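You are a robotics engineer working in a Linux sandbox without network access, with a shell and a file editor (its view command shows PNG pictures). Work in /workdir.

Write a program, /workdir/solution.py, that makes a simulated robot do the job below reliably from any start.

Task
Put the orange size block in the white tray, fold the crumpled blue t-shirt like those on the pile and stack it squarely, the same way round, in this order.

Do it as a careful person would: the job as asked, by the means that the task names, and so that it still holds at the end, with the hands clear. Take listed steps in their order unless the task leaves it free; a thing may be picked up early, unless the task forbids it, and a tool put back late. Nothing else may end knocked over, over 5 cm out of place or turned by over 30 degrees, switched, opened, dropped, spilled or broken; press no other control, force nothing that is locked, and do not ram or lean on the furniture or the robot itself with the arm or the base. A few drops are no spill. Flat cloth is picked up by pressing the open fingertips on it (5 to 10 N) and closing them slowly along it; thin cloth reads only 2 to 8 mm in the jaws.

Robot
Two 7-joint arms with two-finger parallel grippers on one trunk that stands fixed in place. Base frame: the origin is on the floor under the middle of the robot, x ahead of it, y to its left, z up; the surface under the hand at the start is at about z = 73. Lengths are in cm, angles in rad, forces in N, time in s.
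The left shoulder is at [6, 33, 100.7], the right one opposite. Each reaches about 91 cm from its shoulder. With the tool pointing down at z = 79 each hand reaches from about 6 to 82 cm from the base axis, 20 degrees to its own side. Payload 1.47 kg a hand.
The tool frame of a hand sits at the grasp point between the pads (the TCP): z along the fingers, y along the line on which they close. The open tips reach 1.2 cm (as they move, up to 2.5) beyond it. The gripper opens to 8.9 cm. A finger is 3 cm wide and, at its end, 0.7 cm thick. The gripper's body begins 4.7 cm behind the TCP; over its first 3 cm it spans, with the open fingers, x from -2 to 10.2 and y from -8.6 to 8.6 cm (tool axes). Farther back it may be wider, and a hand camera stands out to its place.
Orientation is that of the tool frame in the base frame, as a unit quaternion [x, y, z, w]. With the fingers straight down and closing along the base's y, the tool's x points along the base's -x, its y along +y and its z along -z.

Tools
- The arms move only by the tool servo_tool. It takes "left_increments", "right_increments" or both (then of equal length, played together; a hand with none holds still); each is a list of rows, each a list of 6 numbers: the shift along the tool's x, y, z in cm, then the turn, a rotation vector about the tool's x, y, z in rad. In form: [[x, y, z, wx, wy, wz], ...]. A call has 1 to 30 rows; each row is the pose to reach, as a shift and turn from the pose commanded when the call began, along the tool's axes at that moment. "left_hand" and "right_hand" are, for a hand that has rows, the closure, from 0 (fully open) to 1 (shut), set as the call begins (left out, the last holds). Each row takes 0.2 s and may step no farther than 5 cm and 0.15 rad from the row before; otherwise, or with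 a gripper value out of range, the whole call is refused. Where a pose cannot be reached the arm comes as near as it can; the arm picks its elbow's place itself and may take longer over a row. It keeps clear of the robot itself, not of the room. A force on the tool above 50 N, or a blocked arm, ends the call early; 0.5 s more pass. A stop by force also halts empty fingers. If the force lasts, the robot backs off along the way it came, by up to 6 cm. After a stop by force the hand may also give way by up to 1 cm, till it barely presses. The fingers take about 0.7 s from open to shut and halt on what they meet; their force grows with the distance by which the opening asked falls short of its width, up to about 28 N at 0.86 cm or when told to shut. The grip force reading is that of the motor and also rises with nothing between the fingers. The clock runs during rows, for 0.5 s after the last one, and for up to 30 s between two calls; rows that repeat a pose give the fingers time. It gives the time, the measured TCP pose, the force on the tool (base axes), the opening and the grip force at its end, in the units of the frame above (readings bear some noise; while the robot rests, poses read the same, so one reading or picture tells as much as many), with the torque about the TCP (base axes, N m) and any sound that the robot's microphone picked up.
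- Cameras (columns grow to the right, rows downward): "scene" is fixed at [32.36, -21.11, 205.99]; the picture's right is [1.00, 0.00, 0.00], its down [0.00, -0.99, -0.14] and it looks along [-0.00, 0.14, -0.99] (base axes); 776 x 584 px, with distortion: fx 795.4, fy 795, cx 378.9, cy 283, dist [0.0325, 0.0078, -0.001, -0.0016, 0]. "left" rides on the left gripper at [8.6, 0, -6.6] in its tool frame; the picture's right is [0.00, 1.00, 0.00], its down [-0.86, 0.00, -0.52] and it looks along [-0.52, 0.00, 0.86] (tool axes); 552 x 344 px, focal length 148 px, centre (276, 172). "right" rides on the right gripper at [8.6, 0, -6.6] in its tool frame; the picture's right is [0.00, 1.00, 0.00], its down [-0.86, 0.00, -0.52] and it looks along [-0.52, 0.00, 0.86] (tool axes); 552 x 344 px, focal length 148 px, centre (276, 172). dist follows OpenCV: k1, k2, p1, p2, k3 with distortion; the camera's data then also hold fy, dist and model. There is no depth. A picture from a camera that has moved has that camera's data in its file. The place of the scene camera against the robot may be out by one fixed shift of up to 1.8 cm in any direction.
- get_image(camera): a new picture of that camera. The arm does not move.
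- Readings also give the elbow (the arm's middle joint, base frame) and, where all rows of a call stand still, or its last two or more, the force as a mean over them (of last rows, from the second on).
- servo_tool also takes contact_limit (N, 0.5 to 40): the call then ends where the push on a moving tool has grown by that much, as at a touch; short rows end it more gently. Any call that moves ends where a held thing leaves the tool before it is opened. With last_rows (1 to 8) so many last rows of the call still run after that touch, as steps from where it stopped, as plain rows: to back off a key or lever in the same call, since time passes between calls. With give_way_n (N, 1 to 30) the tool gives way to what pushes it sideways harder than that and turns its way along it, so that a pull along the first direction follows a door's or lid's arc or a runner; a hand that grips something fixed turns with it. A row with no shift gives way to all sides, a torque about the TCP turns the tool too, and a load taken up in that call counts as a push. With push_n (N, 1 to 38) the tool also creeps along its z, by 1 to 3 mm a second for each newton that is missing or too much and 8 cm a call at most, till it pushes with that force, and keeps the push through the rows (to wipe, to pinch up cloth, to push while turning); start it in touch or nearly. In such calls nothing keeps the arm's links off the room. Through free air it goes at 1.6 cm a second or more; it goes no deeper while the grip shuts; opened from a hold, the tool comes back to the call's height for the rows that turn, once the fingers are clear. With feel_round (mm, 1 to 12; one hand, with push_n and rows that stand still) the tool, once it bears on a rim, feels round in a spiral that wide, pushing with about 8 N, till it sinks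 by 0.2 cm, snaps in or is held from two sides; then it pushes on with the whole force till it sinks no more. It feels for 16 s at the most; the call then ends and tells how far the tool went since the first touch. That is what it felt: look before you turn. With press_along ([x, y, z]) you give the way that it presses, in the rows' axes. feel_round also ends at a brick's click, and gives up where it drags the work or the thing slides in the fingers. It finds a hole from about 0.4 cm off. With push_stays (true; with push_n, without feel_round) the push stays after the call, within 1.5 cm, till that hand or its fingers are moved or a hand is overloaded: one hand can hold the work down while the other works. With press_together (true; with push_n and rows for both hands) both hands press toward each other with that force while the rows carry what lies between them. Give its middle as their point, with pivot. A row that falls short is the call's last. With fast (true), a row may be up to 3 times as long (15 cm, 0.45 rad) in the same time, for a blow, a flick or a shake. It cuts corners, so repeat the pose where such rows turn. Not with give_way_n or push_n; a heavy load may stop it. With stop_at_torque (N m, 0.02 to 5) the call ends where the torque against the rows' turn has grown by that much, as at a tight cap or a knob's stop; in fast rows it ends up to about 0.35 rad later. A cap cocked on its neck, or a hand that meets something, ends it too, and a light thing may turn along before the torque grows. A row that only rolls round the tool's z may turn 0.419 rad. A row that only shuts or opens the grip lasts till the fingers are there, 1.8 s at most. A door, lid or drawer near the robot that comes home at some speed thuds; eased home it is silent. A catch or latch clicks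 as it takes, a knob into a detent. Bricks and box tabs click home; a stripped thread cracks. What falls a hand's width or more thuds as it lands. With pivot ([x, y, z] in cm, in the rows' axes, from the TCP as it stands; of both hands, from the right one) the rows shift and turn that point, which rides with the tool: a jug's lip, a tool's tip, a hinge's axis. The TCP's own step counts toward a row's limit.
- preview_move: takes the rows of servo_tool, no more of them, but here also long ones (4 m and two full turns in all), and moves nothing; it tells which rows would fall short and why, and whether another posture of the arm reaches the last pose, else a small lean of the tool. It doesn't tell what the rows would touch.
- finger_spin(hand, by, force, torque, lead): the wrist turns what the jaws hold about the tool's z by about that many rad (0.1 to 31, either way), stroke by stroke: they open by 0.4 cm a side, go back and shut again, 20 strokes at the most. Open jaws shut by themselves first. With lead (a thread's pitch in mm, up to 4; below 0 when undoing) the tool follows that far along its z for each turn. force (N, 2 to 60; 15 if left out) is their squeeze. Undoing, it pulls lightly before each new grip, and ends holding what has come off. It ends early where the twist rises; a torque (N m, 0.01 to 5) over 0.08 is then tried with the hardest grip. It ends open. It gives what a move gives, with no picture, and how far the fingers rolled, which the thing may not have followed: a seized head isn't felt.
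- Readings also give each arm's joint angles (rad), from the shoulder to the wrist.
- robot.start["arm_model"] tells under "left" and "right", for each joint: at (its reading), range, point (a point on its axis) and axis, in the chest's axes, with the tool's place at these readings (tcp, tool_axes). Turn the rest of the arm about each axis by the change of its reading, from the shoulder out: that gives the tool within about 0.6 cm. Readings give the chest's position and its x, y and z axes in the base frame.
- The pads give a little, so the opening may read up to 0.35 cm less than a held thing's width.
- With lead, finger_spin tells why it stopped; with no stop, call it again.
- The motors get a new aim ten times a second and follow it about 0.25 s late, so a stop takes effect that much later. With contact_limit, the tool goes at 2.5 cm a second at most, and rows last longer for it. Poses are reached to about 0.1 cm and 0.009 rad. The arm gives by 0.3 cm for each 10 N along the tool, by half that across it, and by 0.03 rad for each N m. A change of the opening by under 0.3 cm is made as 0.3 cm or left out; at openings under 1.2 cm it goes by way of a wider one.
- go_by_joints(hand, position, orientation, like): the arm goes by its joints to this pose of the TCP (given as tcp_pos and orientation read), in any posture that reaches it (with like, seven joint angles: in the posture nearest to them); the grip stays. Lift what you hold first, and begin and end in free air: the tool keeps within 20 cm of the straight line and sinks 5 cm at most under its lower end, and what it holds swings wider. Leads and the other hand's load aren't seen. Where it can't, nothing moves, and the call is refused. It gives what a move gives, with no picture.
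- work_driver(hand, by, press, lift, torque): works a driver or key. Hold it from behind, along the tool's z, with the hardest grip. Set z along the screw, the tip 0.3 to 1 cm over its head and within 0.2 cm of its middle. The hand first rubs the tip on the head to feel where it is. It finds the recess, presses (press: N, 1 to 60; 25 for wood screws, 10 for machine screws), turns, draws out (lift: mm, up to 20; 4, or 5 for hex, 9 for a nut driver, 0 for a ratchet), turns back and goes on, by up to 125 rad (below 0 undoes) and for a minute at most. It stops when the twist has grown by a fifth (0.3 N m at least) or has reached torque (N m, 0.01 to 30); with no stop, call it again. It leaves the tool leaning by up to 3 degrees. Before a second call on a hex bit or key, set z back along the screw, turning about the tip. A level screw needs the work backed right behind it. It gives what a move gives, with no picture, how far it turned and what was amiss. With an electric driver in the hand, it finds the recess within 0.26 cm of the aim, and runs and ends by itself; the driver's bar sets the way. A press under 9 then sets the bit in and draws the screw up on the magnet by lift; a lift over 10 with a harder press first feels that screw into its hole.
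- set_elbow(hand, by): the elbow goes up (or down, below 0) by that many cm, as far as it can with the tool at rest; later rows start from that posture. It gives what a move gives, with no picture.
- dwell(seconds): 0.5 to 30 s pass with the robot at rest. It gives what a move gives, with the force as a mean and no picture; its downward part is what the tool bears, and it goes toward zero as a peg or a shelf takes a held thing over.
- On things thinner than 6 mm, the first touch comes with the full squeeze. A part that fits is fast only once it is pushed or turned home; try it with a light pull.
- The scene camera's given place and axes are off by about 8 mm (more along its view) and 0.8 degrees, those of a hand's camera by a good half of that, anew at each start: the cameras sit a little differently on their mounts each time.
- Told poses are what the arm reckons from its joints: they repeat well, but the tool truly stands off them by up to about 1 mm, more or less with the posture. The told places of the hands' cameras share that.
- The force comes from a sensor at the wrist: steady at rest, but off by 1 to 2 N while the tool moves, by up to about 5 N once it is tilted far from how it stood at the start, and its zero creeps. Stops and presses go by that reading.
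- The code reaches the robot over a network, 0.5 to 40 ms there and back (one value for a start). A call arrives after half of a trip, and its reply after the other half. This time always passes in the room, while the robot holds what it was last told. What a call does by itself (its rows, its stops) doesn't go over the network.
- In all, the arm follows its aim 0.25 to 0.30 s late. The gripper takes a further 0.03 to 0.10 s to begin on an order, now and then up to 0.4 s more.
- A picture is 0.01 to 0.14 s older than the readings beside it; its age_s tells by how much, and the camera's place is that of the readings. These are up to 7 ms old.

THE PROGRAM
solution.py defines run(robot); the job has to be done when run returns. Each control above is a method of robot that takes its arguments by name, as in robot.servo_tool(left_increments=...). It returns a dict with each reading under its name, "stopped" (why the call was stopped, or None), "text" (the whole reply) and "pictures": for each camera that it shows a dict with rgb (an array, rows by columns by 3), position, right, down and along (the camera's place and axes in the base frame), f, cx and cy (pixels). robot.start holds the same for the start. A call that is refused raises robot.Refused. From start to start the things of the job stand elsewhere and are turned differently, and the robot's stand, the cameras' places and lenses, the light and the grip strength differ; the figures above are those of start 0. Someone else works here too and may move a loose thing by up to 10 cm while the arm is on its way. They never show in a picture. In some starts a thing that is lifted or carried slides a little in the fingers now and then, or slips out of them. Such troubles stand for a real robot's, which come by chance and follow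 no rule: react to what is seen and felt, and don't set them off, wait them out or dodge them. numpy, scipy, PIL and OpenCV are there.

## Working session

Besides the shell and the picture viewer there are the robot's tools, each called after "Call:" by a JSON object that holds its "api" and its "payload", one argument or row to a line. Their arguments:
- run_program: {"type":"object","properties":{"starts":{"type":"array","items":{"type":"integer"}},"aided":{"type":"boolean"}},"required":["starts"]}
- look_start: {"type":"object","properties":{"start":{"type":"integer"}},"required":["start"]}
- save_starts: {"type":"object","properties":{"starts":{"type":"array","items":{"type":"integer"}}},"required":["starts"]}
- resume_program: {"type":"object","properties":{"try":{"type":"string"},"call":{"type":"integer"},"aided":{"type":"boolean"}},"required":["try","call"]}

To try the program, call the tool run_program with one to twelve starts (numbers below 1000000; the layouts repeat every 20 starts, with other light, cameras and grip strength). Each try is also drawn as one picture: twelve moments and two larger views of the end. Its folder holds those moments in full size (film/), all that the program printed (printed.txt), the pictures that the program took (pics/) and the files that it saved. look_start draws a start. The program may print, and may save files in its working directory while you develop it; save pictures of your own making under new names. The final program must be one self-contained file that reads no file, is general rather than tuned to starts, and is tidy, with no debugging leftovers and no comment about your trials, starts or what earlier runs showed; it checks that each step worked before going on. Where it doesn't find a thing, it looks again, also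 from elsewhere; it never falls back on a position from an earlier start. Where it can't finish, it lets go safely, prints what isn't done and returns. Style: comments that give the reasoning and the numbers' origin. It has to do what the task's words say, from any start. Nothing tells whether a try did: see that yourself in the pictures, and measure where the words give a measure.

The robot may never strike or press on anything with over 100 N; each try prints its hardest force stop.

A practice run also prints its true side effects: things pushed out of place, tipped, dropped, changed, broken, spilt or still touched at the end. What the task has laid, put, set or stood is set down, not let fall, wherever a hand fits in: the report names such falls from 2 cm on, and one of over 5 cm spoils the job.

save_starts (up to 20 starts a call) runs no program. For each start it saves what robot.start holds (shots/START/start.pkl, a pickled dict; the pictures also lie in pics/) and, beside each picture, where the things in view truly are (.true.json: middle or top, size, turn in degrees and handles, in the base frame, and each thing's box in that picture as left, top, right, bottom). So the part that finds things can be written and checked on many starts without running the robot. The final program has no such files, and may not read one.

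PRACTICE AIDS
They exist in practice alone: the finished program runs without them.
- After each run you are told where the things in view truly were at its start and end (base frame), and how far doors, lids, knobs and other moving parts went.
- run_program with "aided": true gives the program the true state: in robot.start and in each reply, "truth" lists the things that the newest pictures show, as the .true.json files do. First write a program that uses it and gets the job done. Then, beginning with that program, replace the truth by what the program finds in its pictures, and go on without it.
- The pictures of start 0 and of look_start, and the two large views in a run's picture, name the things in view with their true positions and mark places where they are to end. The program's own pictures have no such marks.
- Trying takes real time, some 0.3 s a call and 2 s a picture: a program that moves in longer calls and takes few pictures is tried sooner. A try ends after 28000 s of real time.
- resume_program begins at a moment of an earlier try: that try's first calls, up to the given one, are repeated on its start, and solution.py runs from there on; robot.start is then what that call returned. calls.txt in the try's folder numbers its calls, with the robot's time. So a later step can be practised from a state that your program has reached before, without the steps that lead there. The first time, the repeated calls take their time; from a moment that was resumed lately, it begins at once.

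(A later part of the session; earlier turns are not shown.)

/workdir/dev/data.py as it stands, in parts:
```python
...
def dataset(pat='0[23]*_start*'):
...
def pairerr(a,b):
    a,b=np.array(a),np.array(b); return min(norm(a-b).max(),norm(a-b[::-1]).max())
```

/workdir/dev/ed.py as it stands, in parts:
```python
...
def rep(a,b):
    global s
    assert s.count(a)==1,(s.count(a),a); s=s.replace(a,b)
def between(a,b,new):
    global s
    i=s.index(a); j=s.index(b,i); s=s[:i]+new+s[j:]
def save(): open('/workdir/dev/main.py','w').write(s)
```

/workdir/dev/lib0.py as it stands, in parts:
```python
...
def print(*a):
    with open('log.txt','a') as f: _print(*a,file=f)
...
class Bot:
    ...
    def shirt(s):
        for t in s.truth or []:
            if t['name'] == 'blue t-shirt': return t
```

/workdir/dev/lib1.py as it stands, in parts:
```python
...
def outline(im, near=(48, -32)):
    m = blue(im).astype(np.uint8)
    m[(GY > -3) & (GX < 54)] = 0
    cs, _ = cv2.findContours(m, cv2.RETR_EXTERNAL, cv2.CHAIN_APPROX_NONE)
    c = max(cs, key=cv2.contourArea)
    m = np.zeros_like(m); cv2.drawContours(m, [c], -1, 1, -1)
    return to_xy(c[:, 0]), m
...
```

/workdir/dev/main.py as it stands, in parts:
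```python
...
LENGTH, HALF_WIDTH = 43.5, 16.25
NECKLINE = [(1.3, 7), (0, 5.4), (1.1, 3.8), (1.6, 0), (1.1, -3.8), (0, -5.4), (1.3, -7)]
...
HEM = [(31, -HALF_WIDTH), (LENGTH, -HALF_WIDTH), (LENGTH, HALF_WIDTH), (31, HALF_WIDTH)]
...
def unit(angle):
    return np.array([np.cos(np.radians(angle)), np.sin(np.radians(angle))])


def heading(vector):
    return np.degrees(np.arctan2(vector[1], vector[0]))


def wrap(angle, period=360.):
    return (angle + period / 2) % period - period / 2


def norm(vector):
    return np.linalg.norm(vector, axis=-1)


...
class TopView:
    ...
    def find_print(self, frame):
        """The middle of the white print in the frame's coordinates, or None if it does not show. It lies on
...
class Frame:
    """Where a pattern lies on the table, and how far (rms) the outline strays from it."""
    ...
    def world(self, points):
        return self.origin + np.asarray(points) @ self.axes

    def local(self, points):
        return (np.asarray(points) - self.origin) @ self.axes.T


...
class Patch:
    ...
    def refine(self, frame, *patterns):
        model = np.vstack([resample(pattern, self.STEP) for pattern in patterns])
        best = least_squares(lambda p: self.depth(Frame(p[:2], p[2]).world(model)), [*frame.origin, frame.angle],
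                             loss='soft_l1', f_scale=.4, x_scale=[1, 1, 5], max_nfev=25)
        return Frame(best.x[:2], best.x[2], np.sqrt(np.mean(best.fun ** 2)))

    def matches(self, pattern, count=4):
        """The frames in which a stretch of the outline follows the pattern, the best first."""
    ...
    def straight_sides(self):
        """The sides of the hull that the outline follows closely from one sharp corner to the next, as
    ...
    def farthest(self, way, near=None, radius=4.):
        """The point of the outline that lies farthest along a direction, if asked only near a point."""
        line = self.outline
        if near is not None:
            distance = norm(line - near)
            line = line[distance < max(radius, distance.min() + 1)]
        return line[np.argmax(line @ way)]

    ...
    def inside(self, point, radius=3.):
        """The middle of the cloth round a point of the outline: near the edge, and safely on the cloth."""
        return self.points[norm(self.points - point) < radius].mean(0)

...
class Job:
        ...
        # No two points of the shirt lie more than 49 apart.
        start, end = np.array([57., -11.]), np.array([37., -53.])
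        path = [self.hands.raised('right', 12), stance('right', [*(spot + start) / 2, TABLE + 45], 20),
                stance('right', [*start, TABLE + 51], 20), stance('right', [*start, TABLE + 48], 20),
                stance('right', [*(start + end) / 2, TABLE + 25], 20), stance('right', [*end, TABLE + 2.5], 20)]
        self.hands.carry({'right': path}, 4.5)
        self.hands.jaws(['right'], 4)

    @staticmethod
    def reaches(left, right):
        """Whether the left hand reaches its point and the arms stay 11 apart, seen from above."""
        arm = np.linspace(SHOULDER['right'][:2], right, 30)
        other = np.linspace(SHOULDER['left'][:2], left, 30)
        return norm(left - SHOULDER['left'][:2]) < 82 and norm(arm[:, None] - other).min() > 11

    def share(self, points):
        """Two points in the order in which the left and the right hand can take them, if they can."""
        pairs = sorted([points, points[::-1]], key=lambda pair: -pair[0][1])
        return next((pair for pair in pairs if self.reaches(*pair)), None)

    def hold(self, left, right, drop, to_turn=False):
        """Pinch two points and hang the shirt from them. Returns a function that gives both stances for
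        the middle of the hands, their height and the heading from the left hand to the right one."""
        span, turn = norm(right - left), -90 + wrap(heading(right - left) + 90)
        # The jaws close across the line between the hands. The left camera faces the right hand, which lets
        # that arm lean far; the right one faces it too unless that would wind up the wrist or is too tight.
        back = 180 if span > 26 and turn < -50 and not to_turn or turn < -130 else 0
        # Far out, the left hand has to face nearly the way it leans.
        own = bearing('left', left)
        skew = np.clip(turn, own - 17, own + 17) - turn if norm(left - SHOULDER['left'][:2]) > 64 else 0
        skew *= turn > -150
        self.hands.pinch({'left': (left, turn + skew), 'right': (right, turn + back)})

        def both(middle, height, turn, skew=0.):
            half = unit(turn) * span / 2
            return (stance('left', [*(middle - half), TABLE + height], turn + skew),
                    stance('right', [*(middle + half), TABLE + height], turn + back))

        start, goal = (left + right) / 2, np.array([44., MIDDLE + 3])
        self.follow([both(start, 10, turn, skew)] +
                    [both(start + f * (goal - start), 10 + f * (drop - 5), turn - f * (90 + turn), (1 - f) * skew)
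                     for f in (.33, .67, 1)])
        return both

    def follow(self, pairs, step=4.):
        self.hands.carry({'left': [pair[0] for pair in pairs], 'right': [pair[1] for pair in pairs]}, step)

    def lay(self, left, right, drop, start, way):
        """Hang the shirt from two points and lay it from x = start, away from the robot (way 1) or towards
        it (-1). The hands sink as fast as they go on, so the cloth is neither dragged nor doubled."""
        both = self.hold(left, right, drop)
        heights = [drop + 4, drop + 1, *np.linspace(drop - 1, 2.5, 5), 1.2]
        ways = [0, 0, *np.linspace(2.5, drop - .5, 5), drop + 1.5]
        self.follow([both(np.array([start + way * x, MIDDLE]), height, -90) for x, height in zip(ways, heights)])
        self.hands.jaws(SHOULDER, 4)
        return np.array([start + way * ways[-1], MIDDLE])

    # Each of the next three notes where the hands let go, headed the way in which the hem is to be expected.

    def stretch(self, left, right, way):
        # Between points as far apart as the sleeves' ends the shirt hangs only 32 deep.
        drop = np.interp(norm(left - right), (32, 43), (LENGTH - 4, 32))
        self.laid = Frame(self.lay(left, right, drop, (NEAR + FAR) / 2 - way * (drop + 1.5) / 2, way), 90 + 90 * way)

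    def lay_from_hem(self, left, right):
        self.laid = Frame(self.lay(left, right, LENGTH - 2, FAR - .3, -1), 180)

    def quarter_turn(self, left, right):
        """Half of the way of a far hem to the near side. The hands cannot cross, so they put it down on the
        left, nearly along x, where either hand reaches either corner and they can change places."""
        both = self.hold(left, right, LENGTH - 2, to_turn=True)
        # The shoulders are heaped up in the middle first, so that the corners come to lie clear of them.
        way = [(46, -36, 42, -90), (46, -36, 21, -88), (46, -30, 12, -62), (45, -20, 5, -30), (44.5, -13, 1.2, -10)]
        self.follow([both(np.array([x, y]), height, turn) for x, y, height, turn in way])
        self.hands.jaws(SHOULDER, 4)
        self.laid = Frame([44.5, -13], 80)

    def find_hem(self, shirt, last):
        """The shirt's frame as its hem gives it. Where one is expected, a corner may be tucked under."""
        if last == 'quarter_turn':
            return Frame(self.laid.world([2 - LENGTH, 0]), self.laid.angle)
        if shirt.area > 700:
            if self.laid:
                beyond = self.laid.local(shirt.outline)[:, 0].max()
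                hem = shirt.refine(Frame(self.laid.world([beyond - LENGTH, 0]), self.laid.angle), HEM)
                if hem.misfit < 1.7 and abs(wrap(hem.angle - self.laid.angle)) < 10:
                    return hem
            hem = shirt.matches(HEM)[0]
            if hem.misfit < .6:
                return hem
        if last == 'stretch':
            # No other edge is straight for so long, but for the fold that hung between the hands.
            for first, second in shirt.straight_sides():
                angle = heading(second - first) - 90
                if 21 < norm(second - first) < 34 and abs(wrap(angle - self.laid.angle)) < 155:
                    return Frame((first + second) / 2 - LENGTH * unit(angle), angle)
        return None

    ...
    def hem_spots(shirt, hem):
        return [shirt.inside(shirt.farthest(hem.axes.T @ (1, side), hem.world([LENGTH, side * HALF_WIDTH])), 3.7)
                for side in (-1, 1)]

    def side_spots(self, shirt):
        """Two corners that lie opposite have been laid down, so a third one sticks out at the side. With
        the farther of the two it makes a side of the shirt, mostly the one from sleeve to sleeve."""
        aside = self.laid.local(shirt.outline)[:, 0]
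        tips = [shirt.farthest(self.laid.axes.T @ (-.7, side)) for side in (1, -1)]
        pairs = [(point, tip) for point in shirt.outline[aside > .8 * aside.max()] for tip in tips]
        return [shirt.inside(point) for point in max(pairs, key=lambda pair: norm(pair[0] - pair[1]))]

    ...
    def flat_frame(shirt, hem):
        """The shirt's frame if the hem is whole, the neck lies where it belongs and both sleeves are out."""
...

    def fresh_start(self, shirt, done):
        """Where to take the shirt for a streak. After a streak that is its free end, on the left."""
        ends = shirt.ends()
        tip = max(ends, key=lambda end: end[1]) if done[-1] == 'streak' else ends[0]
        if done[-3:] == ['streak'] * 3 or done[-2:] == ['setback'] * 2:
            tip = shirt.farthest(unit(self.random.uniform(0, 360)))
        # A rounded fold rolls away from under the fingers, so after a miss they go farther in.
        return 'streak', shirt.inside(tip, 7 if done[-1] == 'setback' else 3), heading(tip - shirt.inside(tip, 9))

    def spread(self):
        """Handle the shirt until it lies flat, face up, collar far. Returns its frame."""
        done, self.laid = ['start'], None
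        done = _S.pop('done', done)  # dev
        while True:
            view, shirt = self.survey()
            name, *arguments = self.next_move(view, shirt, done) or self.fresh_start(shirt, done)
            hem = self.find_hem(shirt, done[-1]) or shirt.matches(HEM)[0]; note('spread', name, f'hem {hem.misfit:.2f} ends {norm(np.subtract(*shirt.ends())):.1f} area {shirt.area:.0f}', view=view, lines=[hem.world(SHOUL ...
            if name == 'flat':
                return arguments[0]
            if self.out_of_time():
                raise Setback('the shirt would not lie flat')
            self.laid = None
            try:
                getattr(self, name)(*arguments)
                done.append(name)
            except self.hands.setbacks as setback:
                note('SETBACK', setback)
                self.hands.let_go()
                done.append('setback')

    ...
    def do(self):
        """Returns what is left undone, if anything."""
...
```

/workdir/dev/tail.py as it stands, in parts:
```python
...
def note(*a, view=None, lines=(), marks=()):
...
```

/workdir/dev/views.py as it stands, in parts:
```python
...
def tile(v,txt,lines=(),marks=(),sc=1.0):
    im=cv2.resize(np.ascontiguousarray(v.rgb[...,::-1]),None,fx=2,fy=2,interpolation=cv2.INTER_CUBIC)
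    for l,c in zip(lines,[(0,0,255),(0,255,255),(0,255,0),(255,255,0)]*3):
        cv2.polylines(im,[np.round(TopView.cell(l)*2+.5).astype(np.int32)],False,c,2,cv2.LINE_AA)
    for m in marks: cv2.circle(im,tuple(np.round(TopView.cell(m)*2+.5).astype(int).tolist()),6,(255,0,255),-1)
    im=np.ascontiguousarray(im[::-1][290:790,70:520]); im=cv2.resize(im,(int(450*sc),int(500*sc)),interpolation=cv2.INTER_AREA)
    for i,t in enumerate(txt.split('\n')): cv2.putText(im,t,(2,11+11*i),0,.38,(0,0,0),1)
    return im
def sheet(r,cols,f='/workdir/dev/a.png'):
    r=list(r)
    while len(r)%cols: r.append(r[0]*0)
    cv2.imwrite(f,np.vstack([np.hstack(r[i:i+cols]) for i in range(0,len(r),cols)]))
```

```bash
cd /workdir; cat dev/tail.py dev/build.sh dev/ed.py; cat dev/data.py dev/views.py dev/seq.py dev/stk.py dev/grid.py; ls; ls tries | tail -20; nproc
```

```text
# ---- dev hooks
import time as _time
_T0 = _time.time(); _N = [0]; _S = {}
def _fmt(a):
    if isinstance(a, (float, np.floating)): return f'{a:.2f}'
    if isinstance(a, np.ndarray): return str(np.round(a, 1).tolist())
    if isinstance(a, (list, tuple)): return '[' + ', '.join(_fmt(x) for x in a) + ']'
    return str(a)
def _log(*a):
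    with open('log.txt', 'a') as f: f.write(' '.join(_fmt(x) for x in a) + '\n')
def note(*a, view=None, lines=(), marks=()):
    tag = ''
    if view is not None:
        tag = f'v{_N[0]:02d}'; _N[0] += 1
        im = np.ascontiguousarray(view.rgb[..., ::-1])
        cv2.imwrite(f'raw_{tag}.png', im[::-1])
        im = cv2.resize(im, None, fx=2, fy=2, interpolation=cv2.INTER_CUBIC)
        for l, c in zip(lines, [(0, 255, 255), (0, 0, 255), (0, 255, 0)]):
            cv2.polylines(im, [np.round(TopView.cell(l) * 2 + .5).astype(np.int32)], False, c, 1, cv2.LINE_AA)
        for m in marks or ():
            cv2.circle(im, tuple(np.round(TopView.cell(m) * 2 + .5).astype(int).tolist()), 4, (255, 0, 255), -1)
        cv2.imwrite(f'{tag}.png', im[::-1])
        t = [t for t in _S.get('truth') or [] if t['name'] == 'blue t-shirt']
        if t: _log('    truth', {k: t[0][k] for k in ('own_corners', 'neck', 'lies_open', 'top_z')})
    _log('##', tag, f"t={_S.get('t', 0):.0f} call={_S.get('n', 0)} real={_time.time() - _T0:.0f}", *a)
class _Spy:
    def __init__(s, robot): s.r = robot; s.start = robot.start; s.Refused = robot.Refused
    def __getattr__(s, name):
        def f(**kw):
            try: r = getattr(s.r, name)(**kw)
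            except s.Refused as e:
                _log('  REFUSED', name, e); raise
            _S['n'] = _S.get('n', 0) + 1
            if 'time_s' in r: _S['t'] = r['time_s']
            if name == 'get_image': _S['truth'] = r.get('truth')
            else:
                hs = [h for h in ('left', 'right') if h + '_increments' in kw or kw.get('hand') == h]
                n = max([len(kw.get(h + '_increments', [])) for h in hs] + [0])
                _log(f"  {_S['n']} {r['time_s']:.1f} {name[:5]} n={n}", *[k for k in kw if k in ('push_n', 'contact_limit')], *[f"{h[0].upper()} {r[h + '_tcp_pos']} F={r[h + '_force']} g={r[h + '_finger_gap']} j={np.round(r[h + '_joint angles'], 1).tolist()}" for h in hs], 'STOP ' + str(r['stopped']) if r['stopped'] else '', 'TEXT ' + r['text'][:300].replace('\n', '|') if 'short' in r['text'] else '')
            return r
        return f
_run = run
def run(robot):
    import traceback
    try: _entry(_Spy(robot))
    except Exception: _log(traceback.format_exc())
    _log('END', f"t={_S.get('t', 0):.0f} real={_time.time() - _T0:.0f}")
_entry = _run
#!/bin/bash
cd /workdir/dev; cat main.py tail.py $1 > ../solution.py; python3 -m py_compile ../solution.py; date
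s=open('/workdir/dev/main.py').read()
def rep(a,b):
    global s
    assert s.count(a)==1,(s.count(a),a); s=s.replace(a,b)
def between(a,b,new):
    global s
    i=s.index(a); j=s.index(b,i); s=s[:i]+new+s[j:]
def save(): open('/workdir/dev/main.py','w').write(s)
exec(open('/workdir/dev/views.py').read())
import ast,pickle,os
def dataset(pat='0[23]*_start*'):
    D=[]
    for d,k,prev,name,py in all_spread(pat):
        L=open(d+'/log.txt').read().split('\n')
        i=next(i for i,l in enumerate(L) if l.startswith(f'## v{k:02d} '))
        if 'truth' not in L[i-1] or prev=='start': continue
        t=ast.literal_eval(L[i-1].split('truth ')[1])
        pl=[l for l in L[:i] if ' pile [' in l]
        py=float(pl[-1].split('[')[1].split(']')[0].split(',')[1])-12 if pl else -2
        try: v,p=patch(d,k,py)
        except Exception: continue
        # where the hands let go last
        laid=None
        rel=[l for l in L[:i] if 'servo n=1 ' in l and ' L [' in l and ' R [' in l]
        if rel and prev in('stretch','lay_from_hem','quarter_turn'):
            a,b=[np.array(ast.literal_eval(rel[-1].split(f' {h} ')[1].split(']')[0]+']'))[:2] for h in 'LR']
            m=(a+b)/2
            laid=Frame(m,80 if prev=='quarter_turn' else 180 if prev=='lay_from_hem' or m[0]>45 else 0); laid.span=norm(a-b)
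        c=np.array(t['own_corners'])
        D.append(dict(id=f"{d.split('/')[-1].replace('_start','/')}:{k}",v=v,p=p,prev=prev,name=name,H=c[:2,:2],S=c[2:,:2],N=np.array(t['neck'][:2]),laid=laid))
    return D
def pairerr(a,b):
    a,b=np.array(a),np.array(b); return min(norm(a-b).max(),norm(a-b[::-1]).max())
import glob,re,cv2,numpy as np,sys
sys.path.insert(0,'/workdir/dev')
src=open('/workdir/dev/main.py').read()
M={'note':lambda *a,**k:None,'_S':{}}
exec(src,M)
globals().update({k:v for k,v in M.items() if not k.startswith('__')})
def load(d,k):
    rgb=np.ascontiguousarray(cv2.imread(f'{d}/raw_v{k:02d}.png')[::-1,:,::-1])
    old=cv2.remap; cv2.remap=lambda *a,**k:rgb
    try: v=TopView(dict(position=np.array([0,0,200.]),along=[0,0,-1],right=[1,0,0],down=[0,-1,0],cx=0,cy=0,f=1,rgb=rgb),73)
    finally: cv2.remap=old
    return v
def seq(d):
    o=[]
    for m in re.finditer(r'## v(\d+) t=\S+ call=\S+ real=\S+ (.*)',open(d+'/log.txt').read()):
        o.append((int(m[1]),m[2].split()))
    return o
def all_spread(pat):
    for d in sorted(glob.glob(f'/workdir/runs/{pat}')):
        try: s=seq(d)
        except FileNotFoundError: continue
        prev='start'; py=-2
        for k,w in s:
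            if w[0]=='pile':
                try: py=float(w[2].strip('[],'))-12
                except: pass
            if w[0]=='spread':
                yield d,k,prev,w[1],py
                prev=w[1]
def patch(d,k,py):
    v=load(d,k); return v,Patch(v.cloth&~((v.X<55)&(v.Y>py)),'shirt',60)
def tile(v,txt,lines=(),marks=(),sc=1.0):
    im=cv2.resize(np.ascontiguousarray(v.rgb[...,::-1]),None,fx=2,fy=2,interpolation=cv2.INTER_CUBIC)
    for l,c in zip(lines,[(0,0,255),(0,255,255),(0,255,0),(255,255,0)]*3):
        cv2.polylines(im,[np.round(TopView.cell(l)*2+.5).astype(np.int32)],False,c,2,cv2.LINE_AA)
    for m in marks: cv2.circle(im,tuple(np.round(TopView.cell(m)*2+.5).astype(int).tolist()),6,(255,0,255),-1)
    im=np.ascontiguousarray(im[::-1][290:790,70:520]); im=cv2.resize(im,(int(450*sc),int(500*sc)),interpolation=cv2.INTER_AREA)
    for i,t in enumerate(txt.split('\n')): cv2.putText(im,t,(2,11+11*i),0,.38,(0,0,0),1)
    return im
def sheet(r,cols,f='/workdir/dev/a.png'):
    r=list(r)
    while len(r)%cols: r.append(r[0]*0)
    cv2.imwrite(f,np.vstack([np.hstack(r[i:i+cols]) for i in range(0,len(r),cols)]))
import sys,glob,re
for d in sorted(glob.glob(f'/workdir/runs/{sys.argv[1]}_start*'),key=lambda d:int(d.split('start')[1])):
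    o=[]
    for l in open(d+'/log.txt'):
        m=re.match(r'## (v\d+)? t=(\S+) call=\S+ real=\S+ (.*)',l)
        if m:
            w=m[3].split(); k=(m[1] or 'v')[1:]
            if w[0]=='spread': o.append(f"{k}:{dict(streak='k',stretch='S',lay_from_hem='L',quarter_turn='Q',flat='FLAT').get(w[1],w[1])}")
            elif w[0]=='SETBACK': o.append('['+' '.join(w[1:])[:42]+']')
            elif w[0] in('track','result'): o.append(f'{k}:{w[0]}')
        elif l.startswith('END'): o.append(l.strip())
        elif 'Error' in l: o.append(l.strip())
    print(d.split('start')[1],' '.join(o))
import sys,glob,re,ast,numpy as np
for d in sorted(sum([glob.glob(f'/workdir/runs/{a}_start*') for a in sys.argv[1:]],[])):
    L=open(d+'/log.txt').read().split('\n')
    for i,l in enumerate(L):
        if ' result ' in l and l.startswith('##'):
            j=max(k for k in range(i) if ' track ' in L[k])
            tr=lambda k:ast.literal_eval(L[k].split('truth ')[1]) if 'truth' in L[k] else None
            a,b=tr(j-1),tr(i-1)
            g=[re.findall(r'g=(\S+)',x) for x in L[j:i] if 'push_n' in x][-1]
            F=[re.findall(r'F=\[\S+ \S+ (\S+)\]',x) for x in L[j:i] if 'push_n' in x][-2]
            e=[np.array(ast.literal_eval(x[x.index('['):])) for x in L[j:j+3] if ' edge ' in x]
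            r=l.split('result ')[1].split()
            s=f"{d.split('/')[-1]:13} g={g} F={F} strip L {e[0][[1,6,11]]} R {e[1][[1,6,11]]} res {r[2]} {r[3]}"
            if a and b:
                s+=f" before {[round(c[1]-a['neck'][1],1) for c in a['own_corners']]} after {[round(c[1]-b['neck'][1],1) for c in b['own_corners']]} z {[c[2] for c in b['own_corners'][:2]]}"
            print(s)
import sys,glob,cv2,numpy as np,re
# grid.py cols scale dir:tag ...
cols,sc=int(sys.argv[1]),float(sys.argv[2]); r=[]
for a in sys.argv[3:]:
    d,tags=a.split(':'); d=glob.glob(f'/workdir/runs/{d.replace("/","_start")}')[0]
    L={m[0]:m[1] for m in re.findall(r'## (v\d+) t=\S+ call=\S+ real=\S+ (.*)',open(d+'/log.txt').read())}
    for t in tags.split(','):
        for k in (range(int(t.split('-')[0]),int(t.split('-')[1])+1) if '-' in t else [int(t)]):
            f=f'{d}/v{k:02d}.png'; im=cv2.imread(f)
            if im is None: continue
            w=L.get(f'v{k:02d}','').split()
            im=im[20:520,70:520] if w and w[0] in('pile','result') else im[290:790,70:520]
            im=cv2.resize(im,(int(450*sc),int(500*sc)),interpolation=cv2.INTER_AREA)
            cv2.putText(im,f'{a.split(":")[0]}:{k} '+' '.join(w[1:2] if w and w[0]=='spread' else w[:1]),(2,11),0,.42,(0,0,0),1); r.append(im)
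while len(r)%cols: r.append(r[0]*0)
cv2.imwrite('/workdir/dev/a.png',np.vstack([np.hstack(r[i:i+cols]) for i in range(0,len(r),cols)]))
__pycache__
dev
pics
runs
shots
solution.py
start0
2ls: cannot access 'tries': No such file or directory
```

```bash
cd /workdir; cat /tmp/n.py; echo ------; cat /tmp/h.py; echo ------; cat /tmp/m.py; python3 dev/seq.py 035; python3 dev/stk.py 033 034 035
```

```text
exec(open('/workdir/dev/data.py').read())
D=[x for x in dataset() if x['prev'] in('stretch','lay_from_hem')]
class R: start={}; Refused=Exception
j=Job(R)
N9=[(2.4,9),*NECKLINE,(2.4,-9)]
def shoulders(p,f):
    o=[]
    for side in (1,-1):
        i=np.argmin(norm(p.outline-f.world([0,5.4*side])))
        line=p.outline[(i-side*np.arange(12,50))%len(p.outline)]
        o.append(line[np.argmax(f.local(line)@(0,side))])
    return o
rows=[]
for x in D:
    p=x['p']; j.laid=x['laid']
    f=p.matches(N9,6)[0]; x['neck']=f if f.misfit<.36 else None
    beyond=j.laid.local(p.outline)[:,0].max()
    e=p.refine(Frame(j.laid.world([beyond-LENGTH,0]),j.laid.angle),HEM)
    m=p.matches(HEM)[0]
    hs=None
    for a,b in p.straight_sides():
        ang=heading(b-a)-90
        if 21<norm(b-a)<34 and abs(wrap(ang-j.laid.angle))<155: hs=(a,b,ang); break
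    x.update(e=e,m=m,hs=hs,ee=pairerr(j.hem_spots(p,e),x['H']),me=pairerr(j.hem_spots(p,m),x['H']),he=pairerr(hs[:2],x['H']) if hs else None,
       se=pairerr(j.side_spots(p),x['S']),ne=pairerr(shoulders(p,f),x['S']) if x['neck'] else None)
S=[x for x in D if x['prev']=='stretch']
print('stretch',len(S),'neck seen',sum(bool(x['neck']) for x in S))
print('NECK SEEN: id area span | neckerr sideerr | exp misfit, err')
for x in S:
    if x['neck']: print(f"{x['id']:12} {x['p'].area:5.0f} {x['laid'].span:3.0f} rel{wrap(x['neck'].angle-x['laid'].angle):5.0f} | {x['ne']:5.1f} {x['se']:5.1f} | {x['e'].misfit:.2f} {x['ee']:5.1f}")
print('NO NECK: id area span | sideerr | exp misfit, angle, err | best misfit err | hull err')
for x in sorted([x for x in S if not x['neck']],key=lambda x:x['e'].misfit):
    if x['e'].misfit>.5 or x['ee']>6: print(f"{x['id']:12} {x['p'].area:5.0f} {x['laid'].span:3.0f} | {x['se']:5.1f} | {x['e'].misfit:.2f} {wrap(x['e'].angle-x['laid'].angle):4.0f} {x['ee']:5.1f} | {x['m'].misfit:.2f} {x['me']:5.1f} |", '' if x['he'] is None else f"{x['he']:.1f} rel{wrap(x['hs'][2]-x['laid'].angle):.0f}")
------
exec(open('/workdir/dev/views.py').read())
L=[x for x in all_spread('0[23]*_start*') if x[2] in('stretch',) and x[3] in('stretch','streak')]
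r=[]
class R: start={}; Refused=Exception
for d,k,prev,name,py in L:
    if '020' in d: continue
    v,p=patch(d,k,py); j=Job(R); j.laid=Frame([p.outline[:,0].max()-2,-30],180)
    done=['start','streak','stretch']
    nm,*a=j.next_move(v,p,done) or j.fresh_start(p,done)
    hem=j.find_hem(p,'stretch')
    r.append(tile(v,f"{d.split('/')[-1].replace('_start','/')}:{k} A{p.area:.0f}\n{nm}",[hem.world(HEM)] if hem else [],[m for m in a if isinstance(m,np.ndarray)],sc=.40))
print(len(r)); sheet(r,10)
------
__name__='x'; exec(open('/workdir/dev/mock.py').read())
m=Mock([raw('032_start9',0),raw('032_start9',1),raw('032_start9',3),raw('032_start9',5)]); m.block=False
gi=m.get_image
def g(camera):
    if camera=='right' and m.now['right_tcp_pos'][1]>-10: return dict(pictures={camera:raw('032_start9',4 if m.k<4 else 6)})
    return gi(camera)
m.get_image=g
Job.put_block_in_tray=lambda s:(s.hands.unwind('left'),True)[1]
_S['done']=['streak','stretch']; PATIENCE=250
run(m)
j=Job(m); j.hands.now=m.now; j.pile=Frame([52.8,9.9],-178.); print('quarter'); j.quarter_turn(np.array([66,-15.]),np.array([66,-45.])); j.hands.withdraw(); print('lay'); j.lay_from_hem(np.array([58,-14.5]),np.array([30,-9.5]))
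j.hands.move({'left':[stance('left',[40,14,90],90,-13)],'right':[stance('right',[40,5,90],-90,-13)]},gap=0); j.hands.let_go()
j.streak(np.array([40,9.]),0,PILE_TOP+1.5)
os.system("grep -v '^  [0-9]' log.txt")
11 01:k 02:k 03:S 04:S 05:L 06:FLAT 07:track 08:track 10:track 11:result [the shirt does not lie squarely on the pil] 12:k 13:S [stopped in row 15 (right hand): the force ] 14:k 15:S 16:S 17:S 18:k 19:S [the shirt would not lie flat] END t=412 real=4620
15 01:k 02:k 03:S 04:S 05:L 06:FLAT 07:track 08:track 10:track 11:result [the shirt does not lie squarely on the pil] 12:k 13:k 14:S [the right hand holds no cloth] 15:k 16:k 17:k 18:S 19:S [the shirt would not lie flat] END t=412 real=4680
16 01:k 02:S 03:S 04:L 05:FLAT 06:track 07:track 09:track 10:result [the shirt does not lie squarely on the pil] 11:k [stopped in row 12 (right hand): the held t] 12:k 13:k 14:k 15:S 16:S 17:S 18:L 19:FLAT 20:track 21:track 23:track 24:result [the shirt does not lie squarely on the pil] END t=512 real=5133
17 01:k 02:k 03:S 04:L 05:k 06:S 07:L 08:S 09:Q 10:L 11:S 12:S 13:S 14:L 15:FLAT 16:track 17:track 19:track 20:result END t=460 real=5141
18 01:k 02:k 03:S 04:S 05:k 06:S 07:L 08:k 09:S 10:S 11:k 12:S 13:L 14:S 15:S 16:S 17:k [the shirt would not lie flat] END t=417 real=4745
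19 01:k 02:k 03:S 04:S 05:k 06:S 07:S 08:k 09:S 10:L 11:S 12:S 13:S 14:L 15:k 16:S [the shirt would not lie flat] END t=412 real=4415
22 01:k 02:k 03:S 04:S 05:L 06:S 07:Q 08:L 09:S 10:L 11:FLAT 12:track 13:track 15:track 16:result END t=369 real=4309
23 01:k 02:S 03:S 04:L 05:S 06:Q 07:L 08:FLAT 09:track 10:track 12:track 13:result END t=280 real=2987
25 01:k 02:k 03:S 04:L 05:S 06:L 07:S 08:Q 09:L 10:k 11:S 12:L 13:S 14:S 15:L 16:FLAT 17:track 18:track 20:track [a side is not folded under] END t=454 real=4779
29 01:k 02:S 03:S 04:L 05:S 06:Q 07:L 08:S 09:L 10:FLAT 11:track 12:track 14:track 15:result END t=342 real=3689
30 01:k 02:k 03:S 04:S 05:L 06:FLAT 07:track 08:track 10:track 11:result END t=218 real=2329
34 01:k 02:k 03:S 04:S 05:L 06:k 07:k 08:S 09:L 10:S 11:Q 12:L 13:S 14:L 15:FLAT 16:track 17:track 19:track 20:result END t=465 real=4978
033_start0    g=['0.69', '0.48'] F=['7.5', '5.7'] strip L [10.6 10.1  9.1] R [9.7 9.4 9.9] res -11.06 11.17 before [4.9, -3.5, -0.7, -0.1] after [5.6, -6.4, -2.0, 0.1] z [78.7, 77.9]
033_start1    g=['0.76', '0.68'] F=['5.6', '7.5'] strip L [10.   8.5  8.5] R [10.3  8.8  9. ] res -10.11 11.62 before [4.4, -4.3, -0.7, 1.2] after [6.9, -6.1, -1.6, 2.2] z [77.5, 77.6]
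033_start13   g=['0.66', '0.45'] F=['6.3', '6.9'] strip L [10.6  9.7  8.7] R [10.1  9.6  8.8] res -10.74 11.01 before [3.4, -2.9, -2.9, -2.3] after [4.8, -7.7, -4.6, -0.9] z [77.8, 78.3]
033_start14   g=['0.52', '0.68'] F=['6.0', '8.1'] strip L [10.7 10.1 10.6] R [9.2 8.4 8.7] res -12.47 11.94 before [7.2, -5.0, 1.1, 0.3] after [11.3, -9.4, -1.7, 6.8] z [74.0, 74.3]
033_start4    g=['0.64', '0.55'] F=['5.9', '6.5'] strip L [10.5 10.1  9.4] R [9.7 9.4 8.8] res -10.78 12.13 before [4.1, -5.6, -1.8, 0.7] after [8.3, -7.7, 0.5, 3.4] z [78.0, 77.8]
033_start4    g=['0.61', '0.41'] F=['5.0', '8.6'] strip L [11.1 10.   9.5] R [11.4  9.8  9.2] res -11.60 12.38 before [2.8, -4.6, -5.6, -0.1] after [7.3, -5.6, -5.1, 1.6] z [77.9, 78.1]
033_start6    g=['0.67', '0.64'] F=['6.4', '6.2'] strip L [11.3 10.4  9.5] R [ 9.4  8.6 10.8] res -11.00 11.26 before [4.9, -9.1, 0.1, 2.8] after [11.0, -4.9, 0.2, 3.7] z [77.4, 77.8]
033_start7    g=['0.61', '0.71'] F=['6.7', '6.2'] strip L [9.8 9.7 8.8] R [10.4  9.6  9.7] res -9.32 11.53 before [3.0, -5.1, -0.8, 1.4] after [5.9, -4.5, -1.1, 4.6] z [77.8, 78.0]
033_start8    g=['0.48', '0.76'] F=['6.7', '6.7'] strip L [10.6 10.2  8.9] R [9.4 7.5 8.3] res -9.75 11.22 before [1.4, -4.8, -1.6, -1.1] after [2.1, -8.6, -2.2, -1.1] z [78.5, 78.7]
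035_start11   g=['0.71', '0.44'] F=['5.6', '6.2'] strip L [10.1  9.8  9.7] R [8.9 9.2 8.7] res -11.01 10.52 before [4.7, -4.1, -1.5, -1.9] after [9.8, -6.0, 0.1, 2.9] z [77.7, 77.4]
035_start15   g=['0.7', '0.64'] F=['7.1', '6.0'] strip L [9.2 8.9 7.6] R [8.9 9.3 9.2] res -10.00 11.55 before [2.7, -2.5, -0.1, -2.6] after [3.3, -8.1, -1.9, -1.8] z [78.5, 77.6]
035_start16   g=['0.41', '0.61'] F=['5.3', '7.8'] strip L [8.8 8.5 8. ] R [8.6 8.3 8.4] res -12.40 10.46 before [2.4, -1.4, 1.5, -2.2] after [10.0, -3.8, 0.9, 7.9] z [73.6, 77.8]
035_start16   g=['0.49', '0.61'] F=['4.9', '7.4'] strip L [11.  10.4  8.7] R [8.6 8.8 8.5] res -11.72 10.42 before [3.7, -1.7, -3.7, -0.7] after [5.0, -6.6, -1.2, 2.7] z [78.8, 78.2]
035_start17   g=['0.68', '0.47'] F=['6.7', '6.7'] strip L [9.2 8.8 7.8] R [10.1  8.5  8. ] res -10.06 10.47 before [5.8, -0.8, -3.8, 0.7] after [4.9, -4.0, -1.6, 1.9] z [78.9, 78.4]
035_start22   g=['0.72', '0.72'] F=['6.4', '5.7'] strip L [8.6 8.3 7.9] R [8.9 8.6 8.3] res -9.82 9.47 before [1.4, -1.2, 0.9, 1.9] after [1.7, -6.1, -0.1, 0.5] z [77.6, 78.0]
035_start23   g=['0.76', '0.43'] F=['6.9', '7.2'] strip L [9.2 9.1 9. ] R [9.1 9.4 8.7] res -9.38 11.55 before [2.9, -3.1, -5.5, -0.1] after [3.4, -4.2, -2.1, 0.4] z [78.3, 78.0]
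035_start29   g=['0.55', '0.64'] F=['5.3', '6.3'] strip L [8.5 7.9 7. ] R [9.3 9.4 9.5] res -9.51 10.27 before [2.1, -3.5, -1.4, -0.6] after [3.7, -6.2, -0.5, 1.8] z [77.3, 78.8]
035_start30   g=['0.68', '0.47'] F=['6.7', '6.9'] strip L [9.5 9.  8.8] R [9.7 8.7 8.5] res -10.01 10.85 before [1.6, -4.9, -1.7, 2.4] after [3.9, -7.5, -1.8, 1.5] z [78.6, 77.9]
035_start34   g=['0.37', '0.7'] F=['6.2', '8.7'] strip L [9.2 9.  8.1] R [8.3 8.5 8.4] res -11.31 9.76 before [4.7, -2.0, 0.0, 2.5] after [11.1, -4.6, 0.3, 10.1] z [73.2, 78.1]
```

```bash
cd /workdir; cp dev/main.py dev/main_v5.py; cat > /tmp/e.py <<'EOF'
exec(open('/workdir/dev/ed.py').read())
between("    def find_hem(self, shirt, last):", "    @staticmethod\n    def hem_spots", '''    @staticmethod
    def find_neck(shirt):
        """The shirt's frame as its neck gives it; no fold of the cloth follows that wave as closely."""
        neck = shirt.matches([(2.4, 9), *NECKLINE, (2.4, -9)], 6)[0]
        return neck if neck.misfit < .36 else None

    def expected_hem(self, shirt):
        beyond = self.laid.local(shirt.outline)[:, 0].max()
        return shirt.refine(Frame(self.laid.world([beyond - LENGTH, 0]), self.laid.angle), HEM)

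    def find_hem(self, shirt, neck):
        """The shirt's frame as its hem gives it after a stretch, if an edge looks like the hem."""
        hems = []
        # Flat, the shirt covers 1400 square cm. A hem that lies as expected may have a corner tucked under.
        if shirt.area > 700:
            hem = self.expected_hem(shirt)
            if hem.misfit < 1 and abs(wrap(hem.angle - self.laid.angle)) < 14:
                hems.append(hem)
            hems += [hem for hem in shirt.matches(HEM) if hem.misfit < .6]
        for first, second in shirt.straight_sides():
            if 21 < norm(second - first) < 34:
                angle = heading(second - first) - 90
                hems.append(Frame((first + second) / 2 - LENGTH * unit(angle), angle))
        # The edge that hung between the hands is straight too, and a hem lies opposite the neck.
        return next((hem for hem in hems if abs(wrap(hem.angle - self.laid.angle)) < 155
                     and not (neck and abs(wrap(hem.angle - neck.angle)) > 20)), None)

''')
between("    @staticmethod\n    def sleeve_spots", "    def fresh_start", '''    @staticmethod
    def sleeve_spots(shirt, frame):
        """The ends of the shoulders: the outermost points within 25 of the neck, along the outline."""
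        spots = []
        for side in (1, -1):
            neck_point = np.argmin(norm(shirt.outline - frame.world([0, 5.4 * side])))
            shoulder = shirt.outline[(neck_point - side * np.arange(12, 50)) % len(shirt.outline)]
            spots.append(shirt.inside(shoulder[np.argmax(side * frame.local(shoulder)[:, 1])]))
        return spots

    def by_hem(self, shirt, hem):
        corners = self.hem_spots(shirt, hem)
        if self.reaches(*corners):
            return 'lay_from_hem', *corners
        return self.reaches(*corners[::-1]) and ('quarter_turn', *corners[::-1])

    def by_sleeves(self, view, shirt, frame, spots):
        """Stretch the shirt in the direction that brings its front up. Only an open back tells by its blankness."""
        spots = norm(spots[0] - spots[1]) > 22 and self.share(spots)
        if not spots:
            return None
        turns_over = frame.local(spots[0])[1] > frame.local(spots[1])[1]
        face_down = turns_over if view.find_print(frame) is not None else not turns_over and shirt.area > 1100
        return 'stretch', *spots, -1 if face_down else 1

    def next_move(self, view, shirt, done):
        """The name of the move that brings the shirt nearer to lying flat, and its arguments.

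        The rim of cloth beyond a pinch stays doubled back if the shirt turns over in the hands. It falls
        out of a sleeve but stays in a hem, so the shirt is only ever turned over by its sleeves."""
        last, neck, move = done[-1], self.find_neck(shirt), None
        if last == 'lay_from_hem':
            flat = self.flat_frame(shirt, self.expected_hem(shirt))
            if flat and view.find_print(flat) is not None:
                return 'flat', flat
        # Moves that lead nowhere mean that the shirt is twisted, which a streak undoes.
        if done[-2:] == ['setback'] * 2 or done[-5:] == ['stretch'] * 5 or len(done) > 12 and 'streak' not in done[-12:]:
            return None
        if last == 'quarter_turn':
            move = self.by_hem(shirt, Frame(self.laid.world([2 - LENGTH, 0]), self.laid.angle))
        if last == 'stretch':
            hem = self.find_hem(shirt, neck)
            move = hem and self.by_hem(shirt, hem)
        if neck and not move:
            move = self.by_sleeves(view, shirt, neck, self.sleeve_spots(shirt, neck))
        if move:
            return move
        if last == 'lay_from_hem':
            hem = self.expected_hem(shirt)
            return self.by_sleeves(view, shirt, hem, [shirt.inside(shirt.farthest(hem.axes.T @ (-.4, side))) for side in (1, -1)])
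        if last == 'streak':
            ends = shirt.ends()
            # Opposite corners lie 43 to 49 apart; if a second streak is no longer, a shorter one has to do.
            if norm(ends[0] - ends[1]) > (36 if done[-2] == 'streak' else 42):
                move = self.share([shirt.inside(end, 3.5) for end in ends])
        if last == 'stretch' and not (shirt.area < 640 and done[-3:] == ['stretch'] * 3):
            move = self.share(self.side_spots(shirt))
        return move and ('stretch', *move, 1)

''')
rep("hem = self.find_hem(shirt, done[-1]) or shirt.matches(HEM)[0]; note('spread', name, f'hem {hem.misfit:.2f} ends","hem = self.find_neck(shirt) or shirt.matches(HEM)[0]; note('spread', name, f'neck {bool(self.find_neck(shirt))} ends")
save()
EOF
python3 /tmp/e.py
cat > /tmp/p.py <<'EOF'
exec(open('/workdir/dev/data.py').read())
D=dataset()
class R: start={}; Refused=Exception
j=Job(R)
import collections
C=collections.Counter()
for x in D:
    p=x['p']; j.laid=x['laid']
    if x['prev'] not in('stretch','lay_from_hem','quarter_turn','streak'): continue
    done=['start','streak',x['prev']]
    mv=j.next_move(x['v'],p,done)
    neck=j.find_neck(p)
    nm=mv[0] if mv else 'streak'
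    eh=es=None
    if nm in('stretch','lay_from_hem','quarter_turn'):
        eh,es=pairerr(mv[1:3],x['H']),pairerr(mv[1:3],x['S'])
    good='' if eh is None else 'H' if eh<7 else 'S' if es<8 else 'x'
    C[x['prev'],nm,bool(neck),good]+=1
    if x['prev']!='streak' and (nm=='streak' or good=='x' or nm!='stretch' and good=='S') or x['prev']=='streak' and neck:
        print(f"{x['id']:12} prev={x['prev']:12} was={x['name']:12} now={nm:12} neck={bool(neck)} A={p.area:.0f}", '' if eh is None else f'eH {eh:.1f} eS {es:.1f}')
for k in sorted(C): print(k,C[k])
EOF
time python3 /tmp/p.py
```

```text
020/0:3      prev=stretch      was=stretch      now=quarter_turn neck=False A=490 eH 26.4 eS 15.5
020/12:2     prev=streak       was=stretch      now=stretch      neck=True A=606 eH 33.2 eS 11.0
020/4:3      prev=stretch      was=streak       now=stretch      neck=False A=534 eH 29.4 eS 12.9
020/6:4      prev=stretch      was=stretch      now=stretch      neck=True A=766 eH 35.4 eS 9.8
020/6:5      prev=stretch      was=stretch      now=stretch      neck=True A=631 eH 27.5 eS 8.6
020/6:6      prev=stretch      was=streak       now=stretch      neck=False A=558 eH 25.6 eS 31.7
020/6:8      prev=stretch      was=stretch      now=stretch      neck=False A=546 eH 30.5 eS 34.0
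020/7:3      prev=streak       was=stretch      now=stretch      neck=True A=632 eH 19.0 eS 30.6
020/7:4      prev=stretch      was=stretch      now=stretch      neck=True A=741 eH 30.7 eS 8.2
020/7:5      prev=stretch      was=lay_from_hem now=stretch      neck=False A=959 eH 30.2 eS 32.7
020/7:7      prev=streak       was=stretch      now=stretch      neck=True A=491 eH 28.2 eS 2.4
020/9:2      prev=streak       was=stretch      now=stretch      neck=True A=540 eH 16.6 eS 6.7
020/9:7      prev=stretch      was=stretch      now=stretch      neck=False A=975 eH 32.4 eS 31.8
033/10:4     prev=stretch      was=stretch      now=stretch      neck=False A=588 eH 22.8 eS 34.4
033/10:11    prev=stretch      was=stretch      now=stretch      neck=False A=814 eH 36.8 eS 12.8
033/10:12    prev=stretch      was=stretch      now=stretch      neck=False A=525 eH 35.9 eS 17.2
033/10:13    prev=stretch      was=streak       now=stretch      neck=False A=392 eH 33.4 eS 12.8
033/10:19    prev=streak       was=stretch      now=stretch      neck=True A=431 eH 35.3 eS 10.4
033/10:20    prev=stretch      was=stretch      now=stretch      neck=False A=434 eH 37.6 eS 8.9
033/10:21    prev=stretch      was=stretch      now=stretch      neck=False A=583 eH 36.1 eS 23.4
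033/10:24    prev=stretch      was=stretch      now=stretch      neck=False A=764 eH 37.0 eS 10.9
033/2:11     prev=stretch      was=stretch      now=stretch      neck=False A=537 eH 30.6 eS 29.0
033/2:12     prev=stretch      was=stretch      now=stretch      neck=False A=982 eH 24.4 eS 29.3
033/2:13     prev=stretch      was=streak       now=stretch      neck=False A=637 eH 20.3 eS 27.1
033/2:15     prev=stretch      was=stretch      now=stretch      neck=False A=668 eH 36.9 eS 25.3
033/2:16     prev=stretch      was=lay_from_hem now=stretch      neck=False A=981 eH 37.0 eS 30.2
033/2:17     prev=lay_from_hem was=stretch      now=stretch      neck=False A=1113 eH 33.7 eS 21.7
033/2:18     prev=stretch      was=lay_from_hem now=stretch      neck=False A=900 eH 34.4 eS 25.6
033/2:19     prev=lay_from_hem was=streak       now=stretch      neck=False A=1216 eH 34.8 eS 28.6
033/2:21     prev=stretch      was=stretch      now=stretch      neck=False A=711 eH 38.1 eS 13.7
033/2:22     prev=stretch      was=stretch      now=stretch      neck=False A=726 eH 38.8 eS 26.6
033/2:23     prev=stretch      was=streak       now=stretch      neck=True A=452 eH 20.8 eS 27.6
033/3:24     prev=stretch      was=stretch      now=stretch      neck=False A=611 eH 36.1 eS 23.2
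033/3:25     prev=stretch      was=stretch      now=stretch      neck=False A=558 eH 35.0 eS 19.6
033/3:26     prev=stretch      was=streak       now=stretch      neck=False A=554 eH 36.1 eS 20.0
033/4:4      prev=stretch      was=lay_from_hem now=stretch      neck=False A=700 eH 23.4 eS 36.1
033/4:6      prev=stretch      was=stretch      now=stretch      neck=False A=1091 eH 33.1 eS 35.2
033/5:8      prev=stretch      was=stretch      now=lay_from_hem neck=False A=527 eH 27.5 eS 27.5
033/5:9      prev=stretch      was=streak       now=streak       neck=False A=979 
033/5:22     prev=stretch      was=stretch      now=stretch      neck=False A=814 eH 38.5 eS 15.3
033/5:23     prev=stretch      was=stretch      now=stretch      neck=False A=627 eH 38.7 eS 20.9
033/5:24     prev=stretch      was=streak       now=stretch      neck=False A=419 eH 33.1 eS 21.2
033/5:26     prev=stretch      was=stretch      now=stretch      neck=False A=660 eH 34.9 eS 18.4
033/5:27     prev=stretch      was=stretch      now=stretch      neck=False A=679 eH 36.4 eS 27.4
033/6:4      prev=stretch      was=stretch      now=stretch      neck=False A=736 eH 34.0 eS 33.5
035/11:14    prev=stretch      was=streak       now=stretch      neck=False A=456 eH 40.8 eS 13.9
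035/11:16    prev=stretch      was=stretch      now=stretch      neck=False A=566 eH 32.0 eS 35.8
035/11:17    prev=stretch      was=stretch      now=stretch      neck=False A=862 eH 31.5 eS 36.7
035/11:18    prev=stretch      was=streak       now=stretch      neck=False A=594 eH 34.1 eS 20.9
035/15:15    prev=stretch      was=streak       now=stretch      neck=False A=432 eH 27.8 eS 14.6
035/15:19    prev=stretch      was=stretch      now=stretch      neck=False A=568 eH 33.8 eS 11.7
035/16:13    prev=streak       was=streak       now=stretch      neck=True A=394 eH 11.7 eS 20.9
035/17:4     prev=stretch      was=lay_from_hem now=lay_from_hem neck=False A=444 eH 28.4 eS 1.9
035/17:8     prev=lay_from_hem was=stretch      now=stretch      neck=True A=1088 eH 31.6 eS 29.2
035/17:10    prev=quarter_turn was=lay_from_hem now=lay_from_hem neck=False A=681 eH 17.3 eS 27.8
035/17:11    prev=lay_from_hem was=stretch      now=stretch      neck=False A=1209 eH 37.5 eS 30.8
035/17:12    prev=stretch      was=stretch      now=stretch      neck=False A=966 eH 33.2 eS 31.7
035/18:10    prev=stretch      was=stretch      now=stretch      neck=False A=586 eH 34.0 eS 22.2
035/18:11    prev=stretch      was=streak       now=streak       neck=False A=955 
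035/18:12    prev=streak       was=stretch      now=stretch      neck=True A=645 eH 33.6 eS 3.4
035/18:17    prev=stretch      was=streak       now=stretch      neck=False A=503 eH 29.7 eS 22.7
035/19:4     prev=stretch      was=stretch      now=stretch      neck=False A=828 eH 18.3 eS 30.2
035/19:5     prev=stretch      was=streak       now=stretch      neck=False A=471 eH 18.8 eS 32.2
035/19:7     prev=stretch      was=stretch      now=stretch      neck=False A=844 eH 18.8 eS 32.1
035/19:8     prev=stretch      was=streak       now=stretch      neck=False A=589 eH 21.1 eS 34.0
035/19:9     prev=streak       was=stretch      now=stretch      neck=True A=597 eH 25.2 eS 24.7
035/19:10    prev=stretch      was=lay_from_hem now=lay_from_hem neck=False A=776 eH 7.5 eS 32.6
035/19:11    prev=lay_from_hem was=stretch      now=stretch      neck=False A=845 eH 28.4 eS 31.5
035/19:12    prev=stretch      was=stretch      now=stretch      neck=False A=549 eH 20.4 eS 30.2
035/25:4     prev=stretch      was=lay_from_hem now=lay_from_hem neck=False A=626 eH 8.7 eS 30.9
035/25:5     prev=lay_from_hem was=stretch      now=stretch      neck=False A=1080 eH 32.7 eS 28.4
035/25:6     prev=stretch      was=lay_from_hem now=stretch      neck=False A=816 eH 31.8 eS 30.0
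035/25:8     prev=stretch      was=quarter_turn now=stretch      neck=False A=878 eH 32.7 eS 26.2
035/25:9     prev=quarter_turn was=lay_from_hem now=lay_from_hem neck=False A=633 eH 31.8 eS 23.4
035/25:10    prev=lay_from_hem was=streak       now=stretch      neck=False A=1115 eH 34.5 eS 28.3
035/25:13    prev=lay_from_hem was=stretch      now=stretch      neck=False A=1316 eH 30.9 eS 31.5
('lay_from_hem', 'flat', False, '') 4
('lay_from_hem', 'flat', True, '') 25
('lay_from_hem', 'stretch', False, 'H') 2
('lay_from_hem', 'stretch', False, 'S') 3
('lay_from_hem', 'stretch', False, 'x') 7
('lay_from_hem', 'stretch', True, 'S') 39
('lay_from_hem', 'stretch', True, 'x') 1
('quarter_turn', 'lay_from_hem', False, 'H') 15
('quarter_turn', 'lay_from_hem', False, 'x') 2
('streak', 'streak', False, '') 22
('streak', 'stretch', False, 'S') 24
('streak', 'stretch', False, 'x') 78
('streak', 'stretch', True, 'S') 3
('streak', 'stretch', True, 'x') 5
('stretch', 'lay_from_hem', False, 'H') 51
('stretch', 'lay_from_hem', False, 'S') 1
('stretch', 'lay_from_hem', False, 'x') 3
('stretch', 'lay_from_hem', True, 'H') 4
('stretch', 'quarter_turn', False, 'H') 24
('stretch', 'quarter_turn', False, 'x') 1
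('stretch', 'quarter_turn', True, 'H') 2
('stretch', 'streak', False, '') 2
('stretch', 'stretch', False, 'S') 21
('stretch', 'stretch', False, 'x') 47
('stretch', 'stretch', True, 'S') 33
('stretch', 'stretch', True, 'x') 4
real	0m33.505s
user	0m52.139s
sys	0m1.066s
```

```bash
cd /workdir; cat > /tmp/q.py <<'EOF'
exec(open('/workdir/dev/data.py').read())
D={x['id']:x for x in dataset('03[35]*_start*')}
class R: start={}; Refused=Exception
j=Job(R)
r=[]
for a in sys.argv[1:]:
    d,rg=a.split(':'); lo,hi=map(int,rg.split('-'))
    for k in range(lo,hi+1):
        x=D.get(f'{d}:{k}')
        if not x: continue
        p=x['p']; j.laid=x['laid']
        mv=j.next_move(x['v'],p,['start','streak',x['prev']]) if x['prev']!='setback' else None
        sq=lambda c,s=1.2:np.array([c+[s,s],c+[s,-s],c+[-s,-s],c+[-s,s],c+[s,s]])
        r.append(tile(x['v'],f"{x['id']} {x['prev'][:7]} A{p.area:.0f}\nwas {x['name'][:7]} now {mv[0][:7] if mv else 'streak'}",[np.array([x['H'][0],x['H'][1]]),np.array([x['S'][0],x['N'],x['S'][1]])],[m for m in (mv or [])[1:] if isinstance(m,np.ndarray)],sc=.5))
sheet(r,8)
EOF
python3 /tmp/q.py 033/2:11-19 035/25:4-14 035/17:7-13 035/19:4-12
```

```text
(no output)
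```

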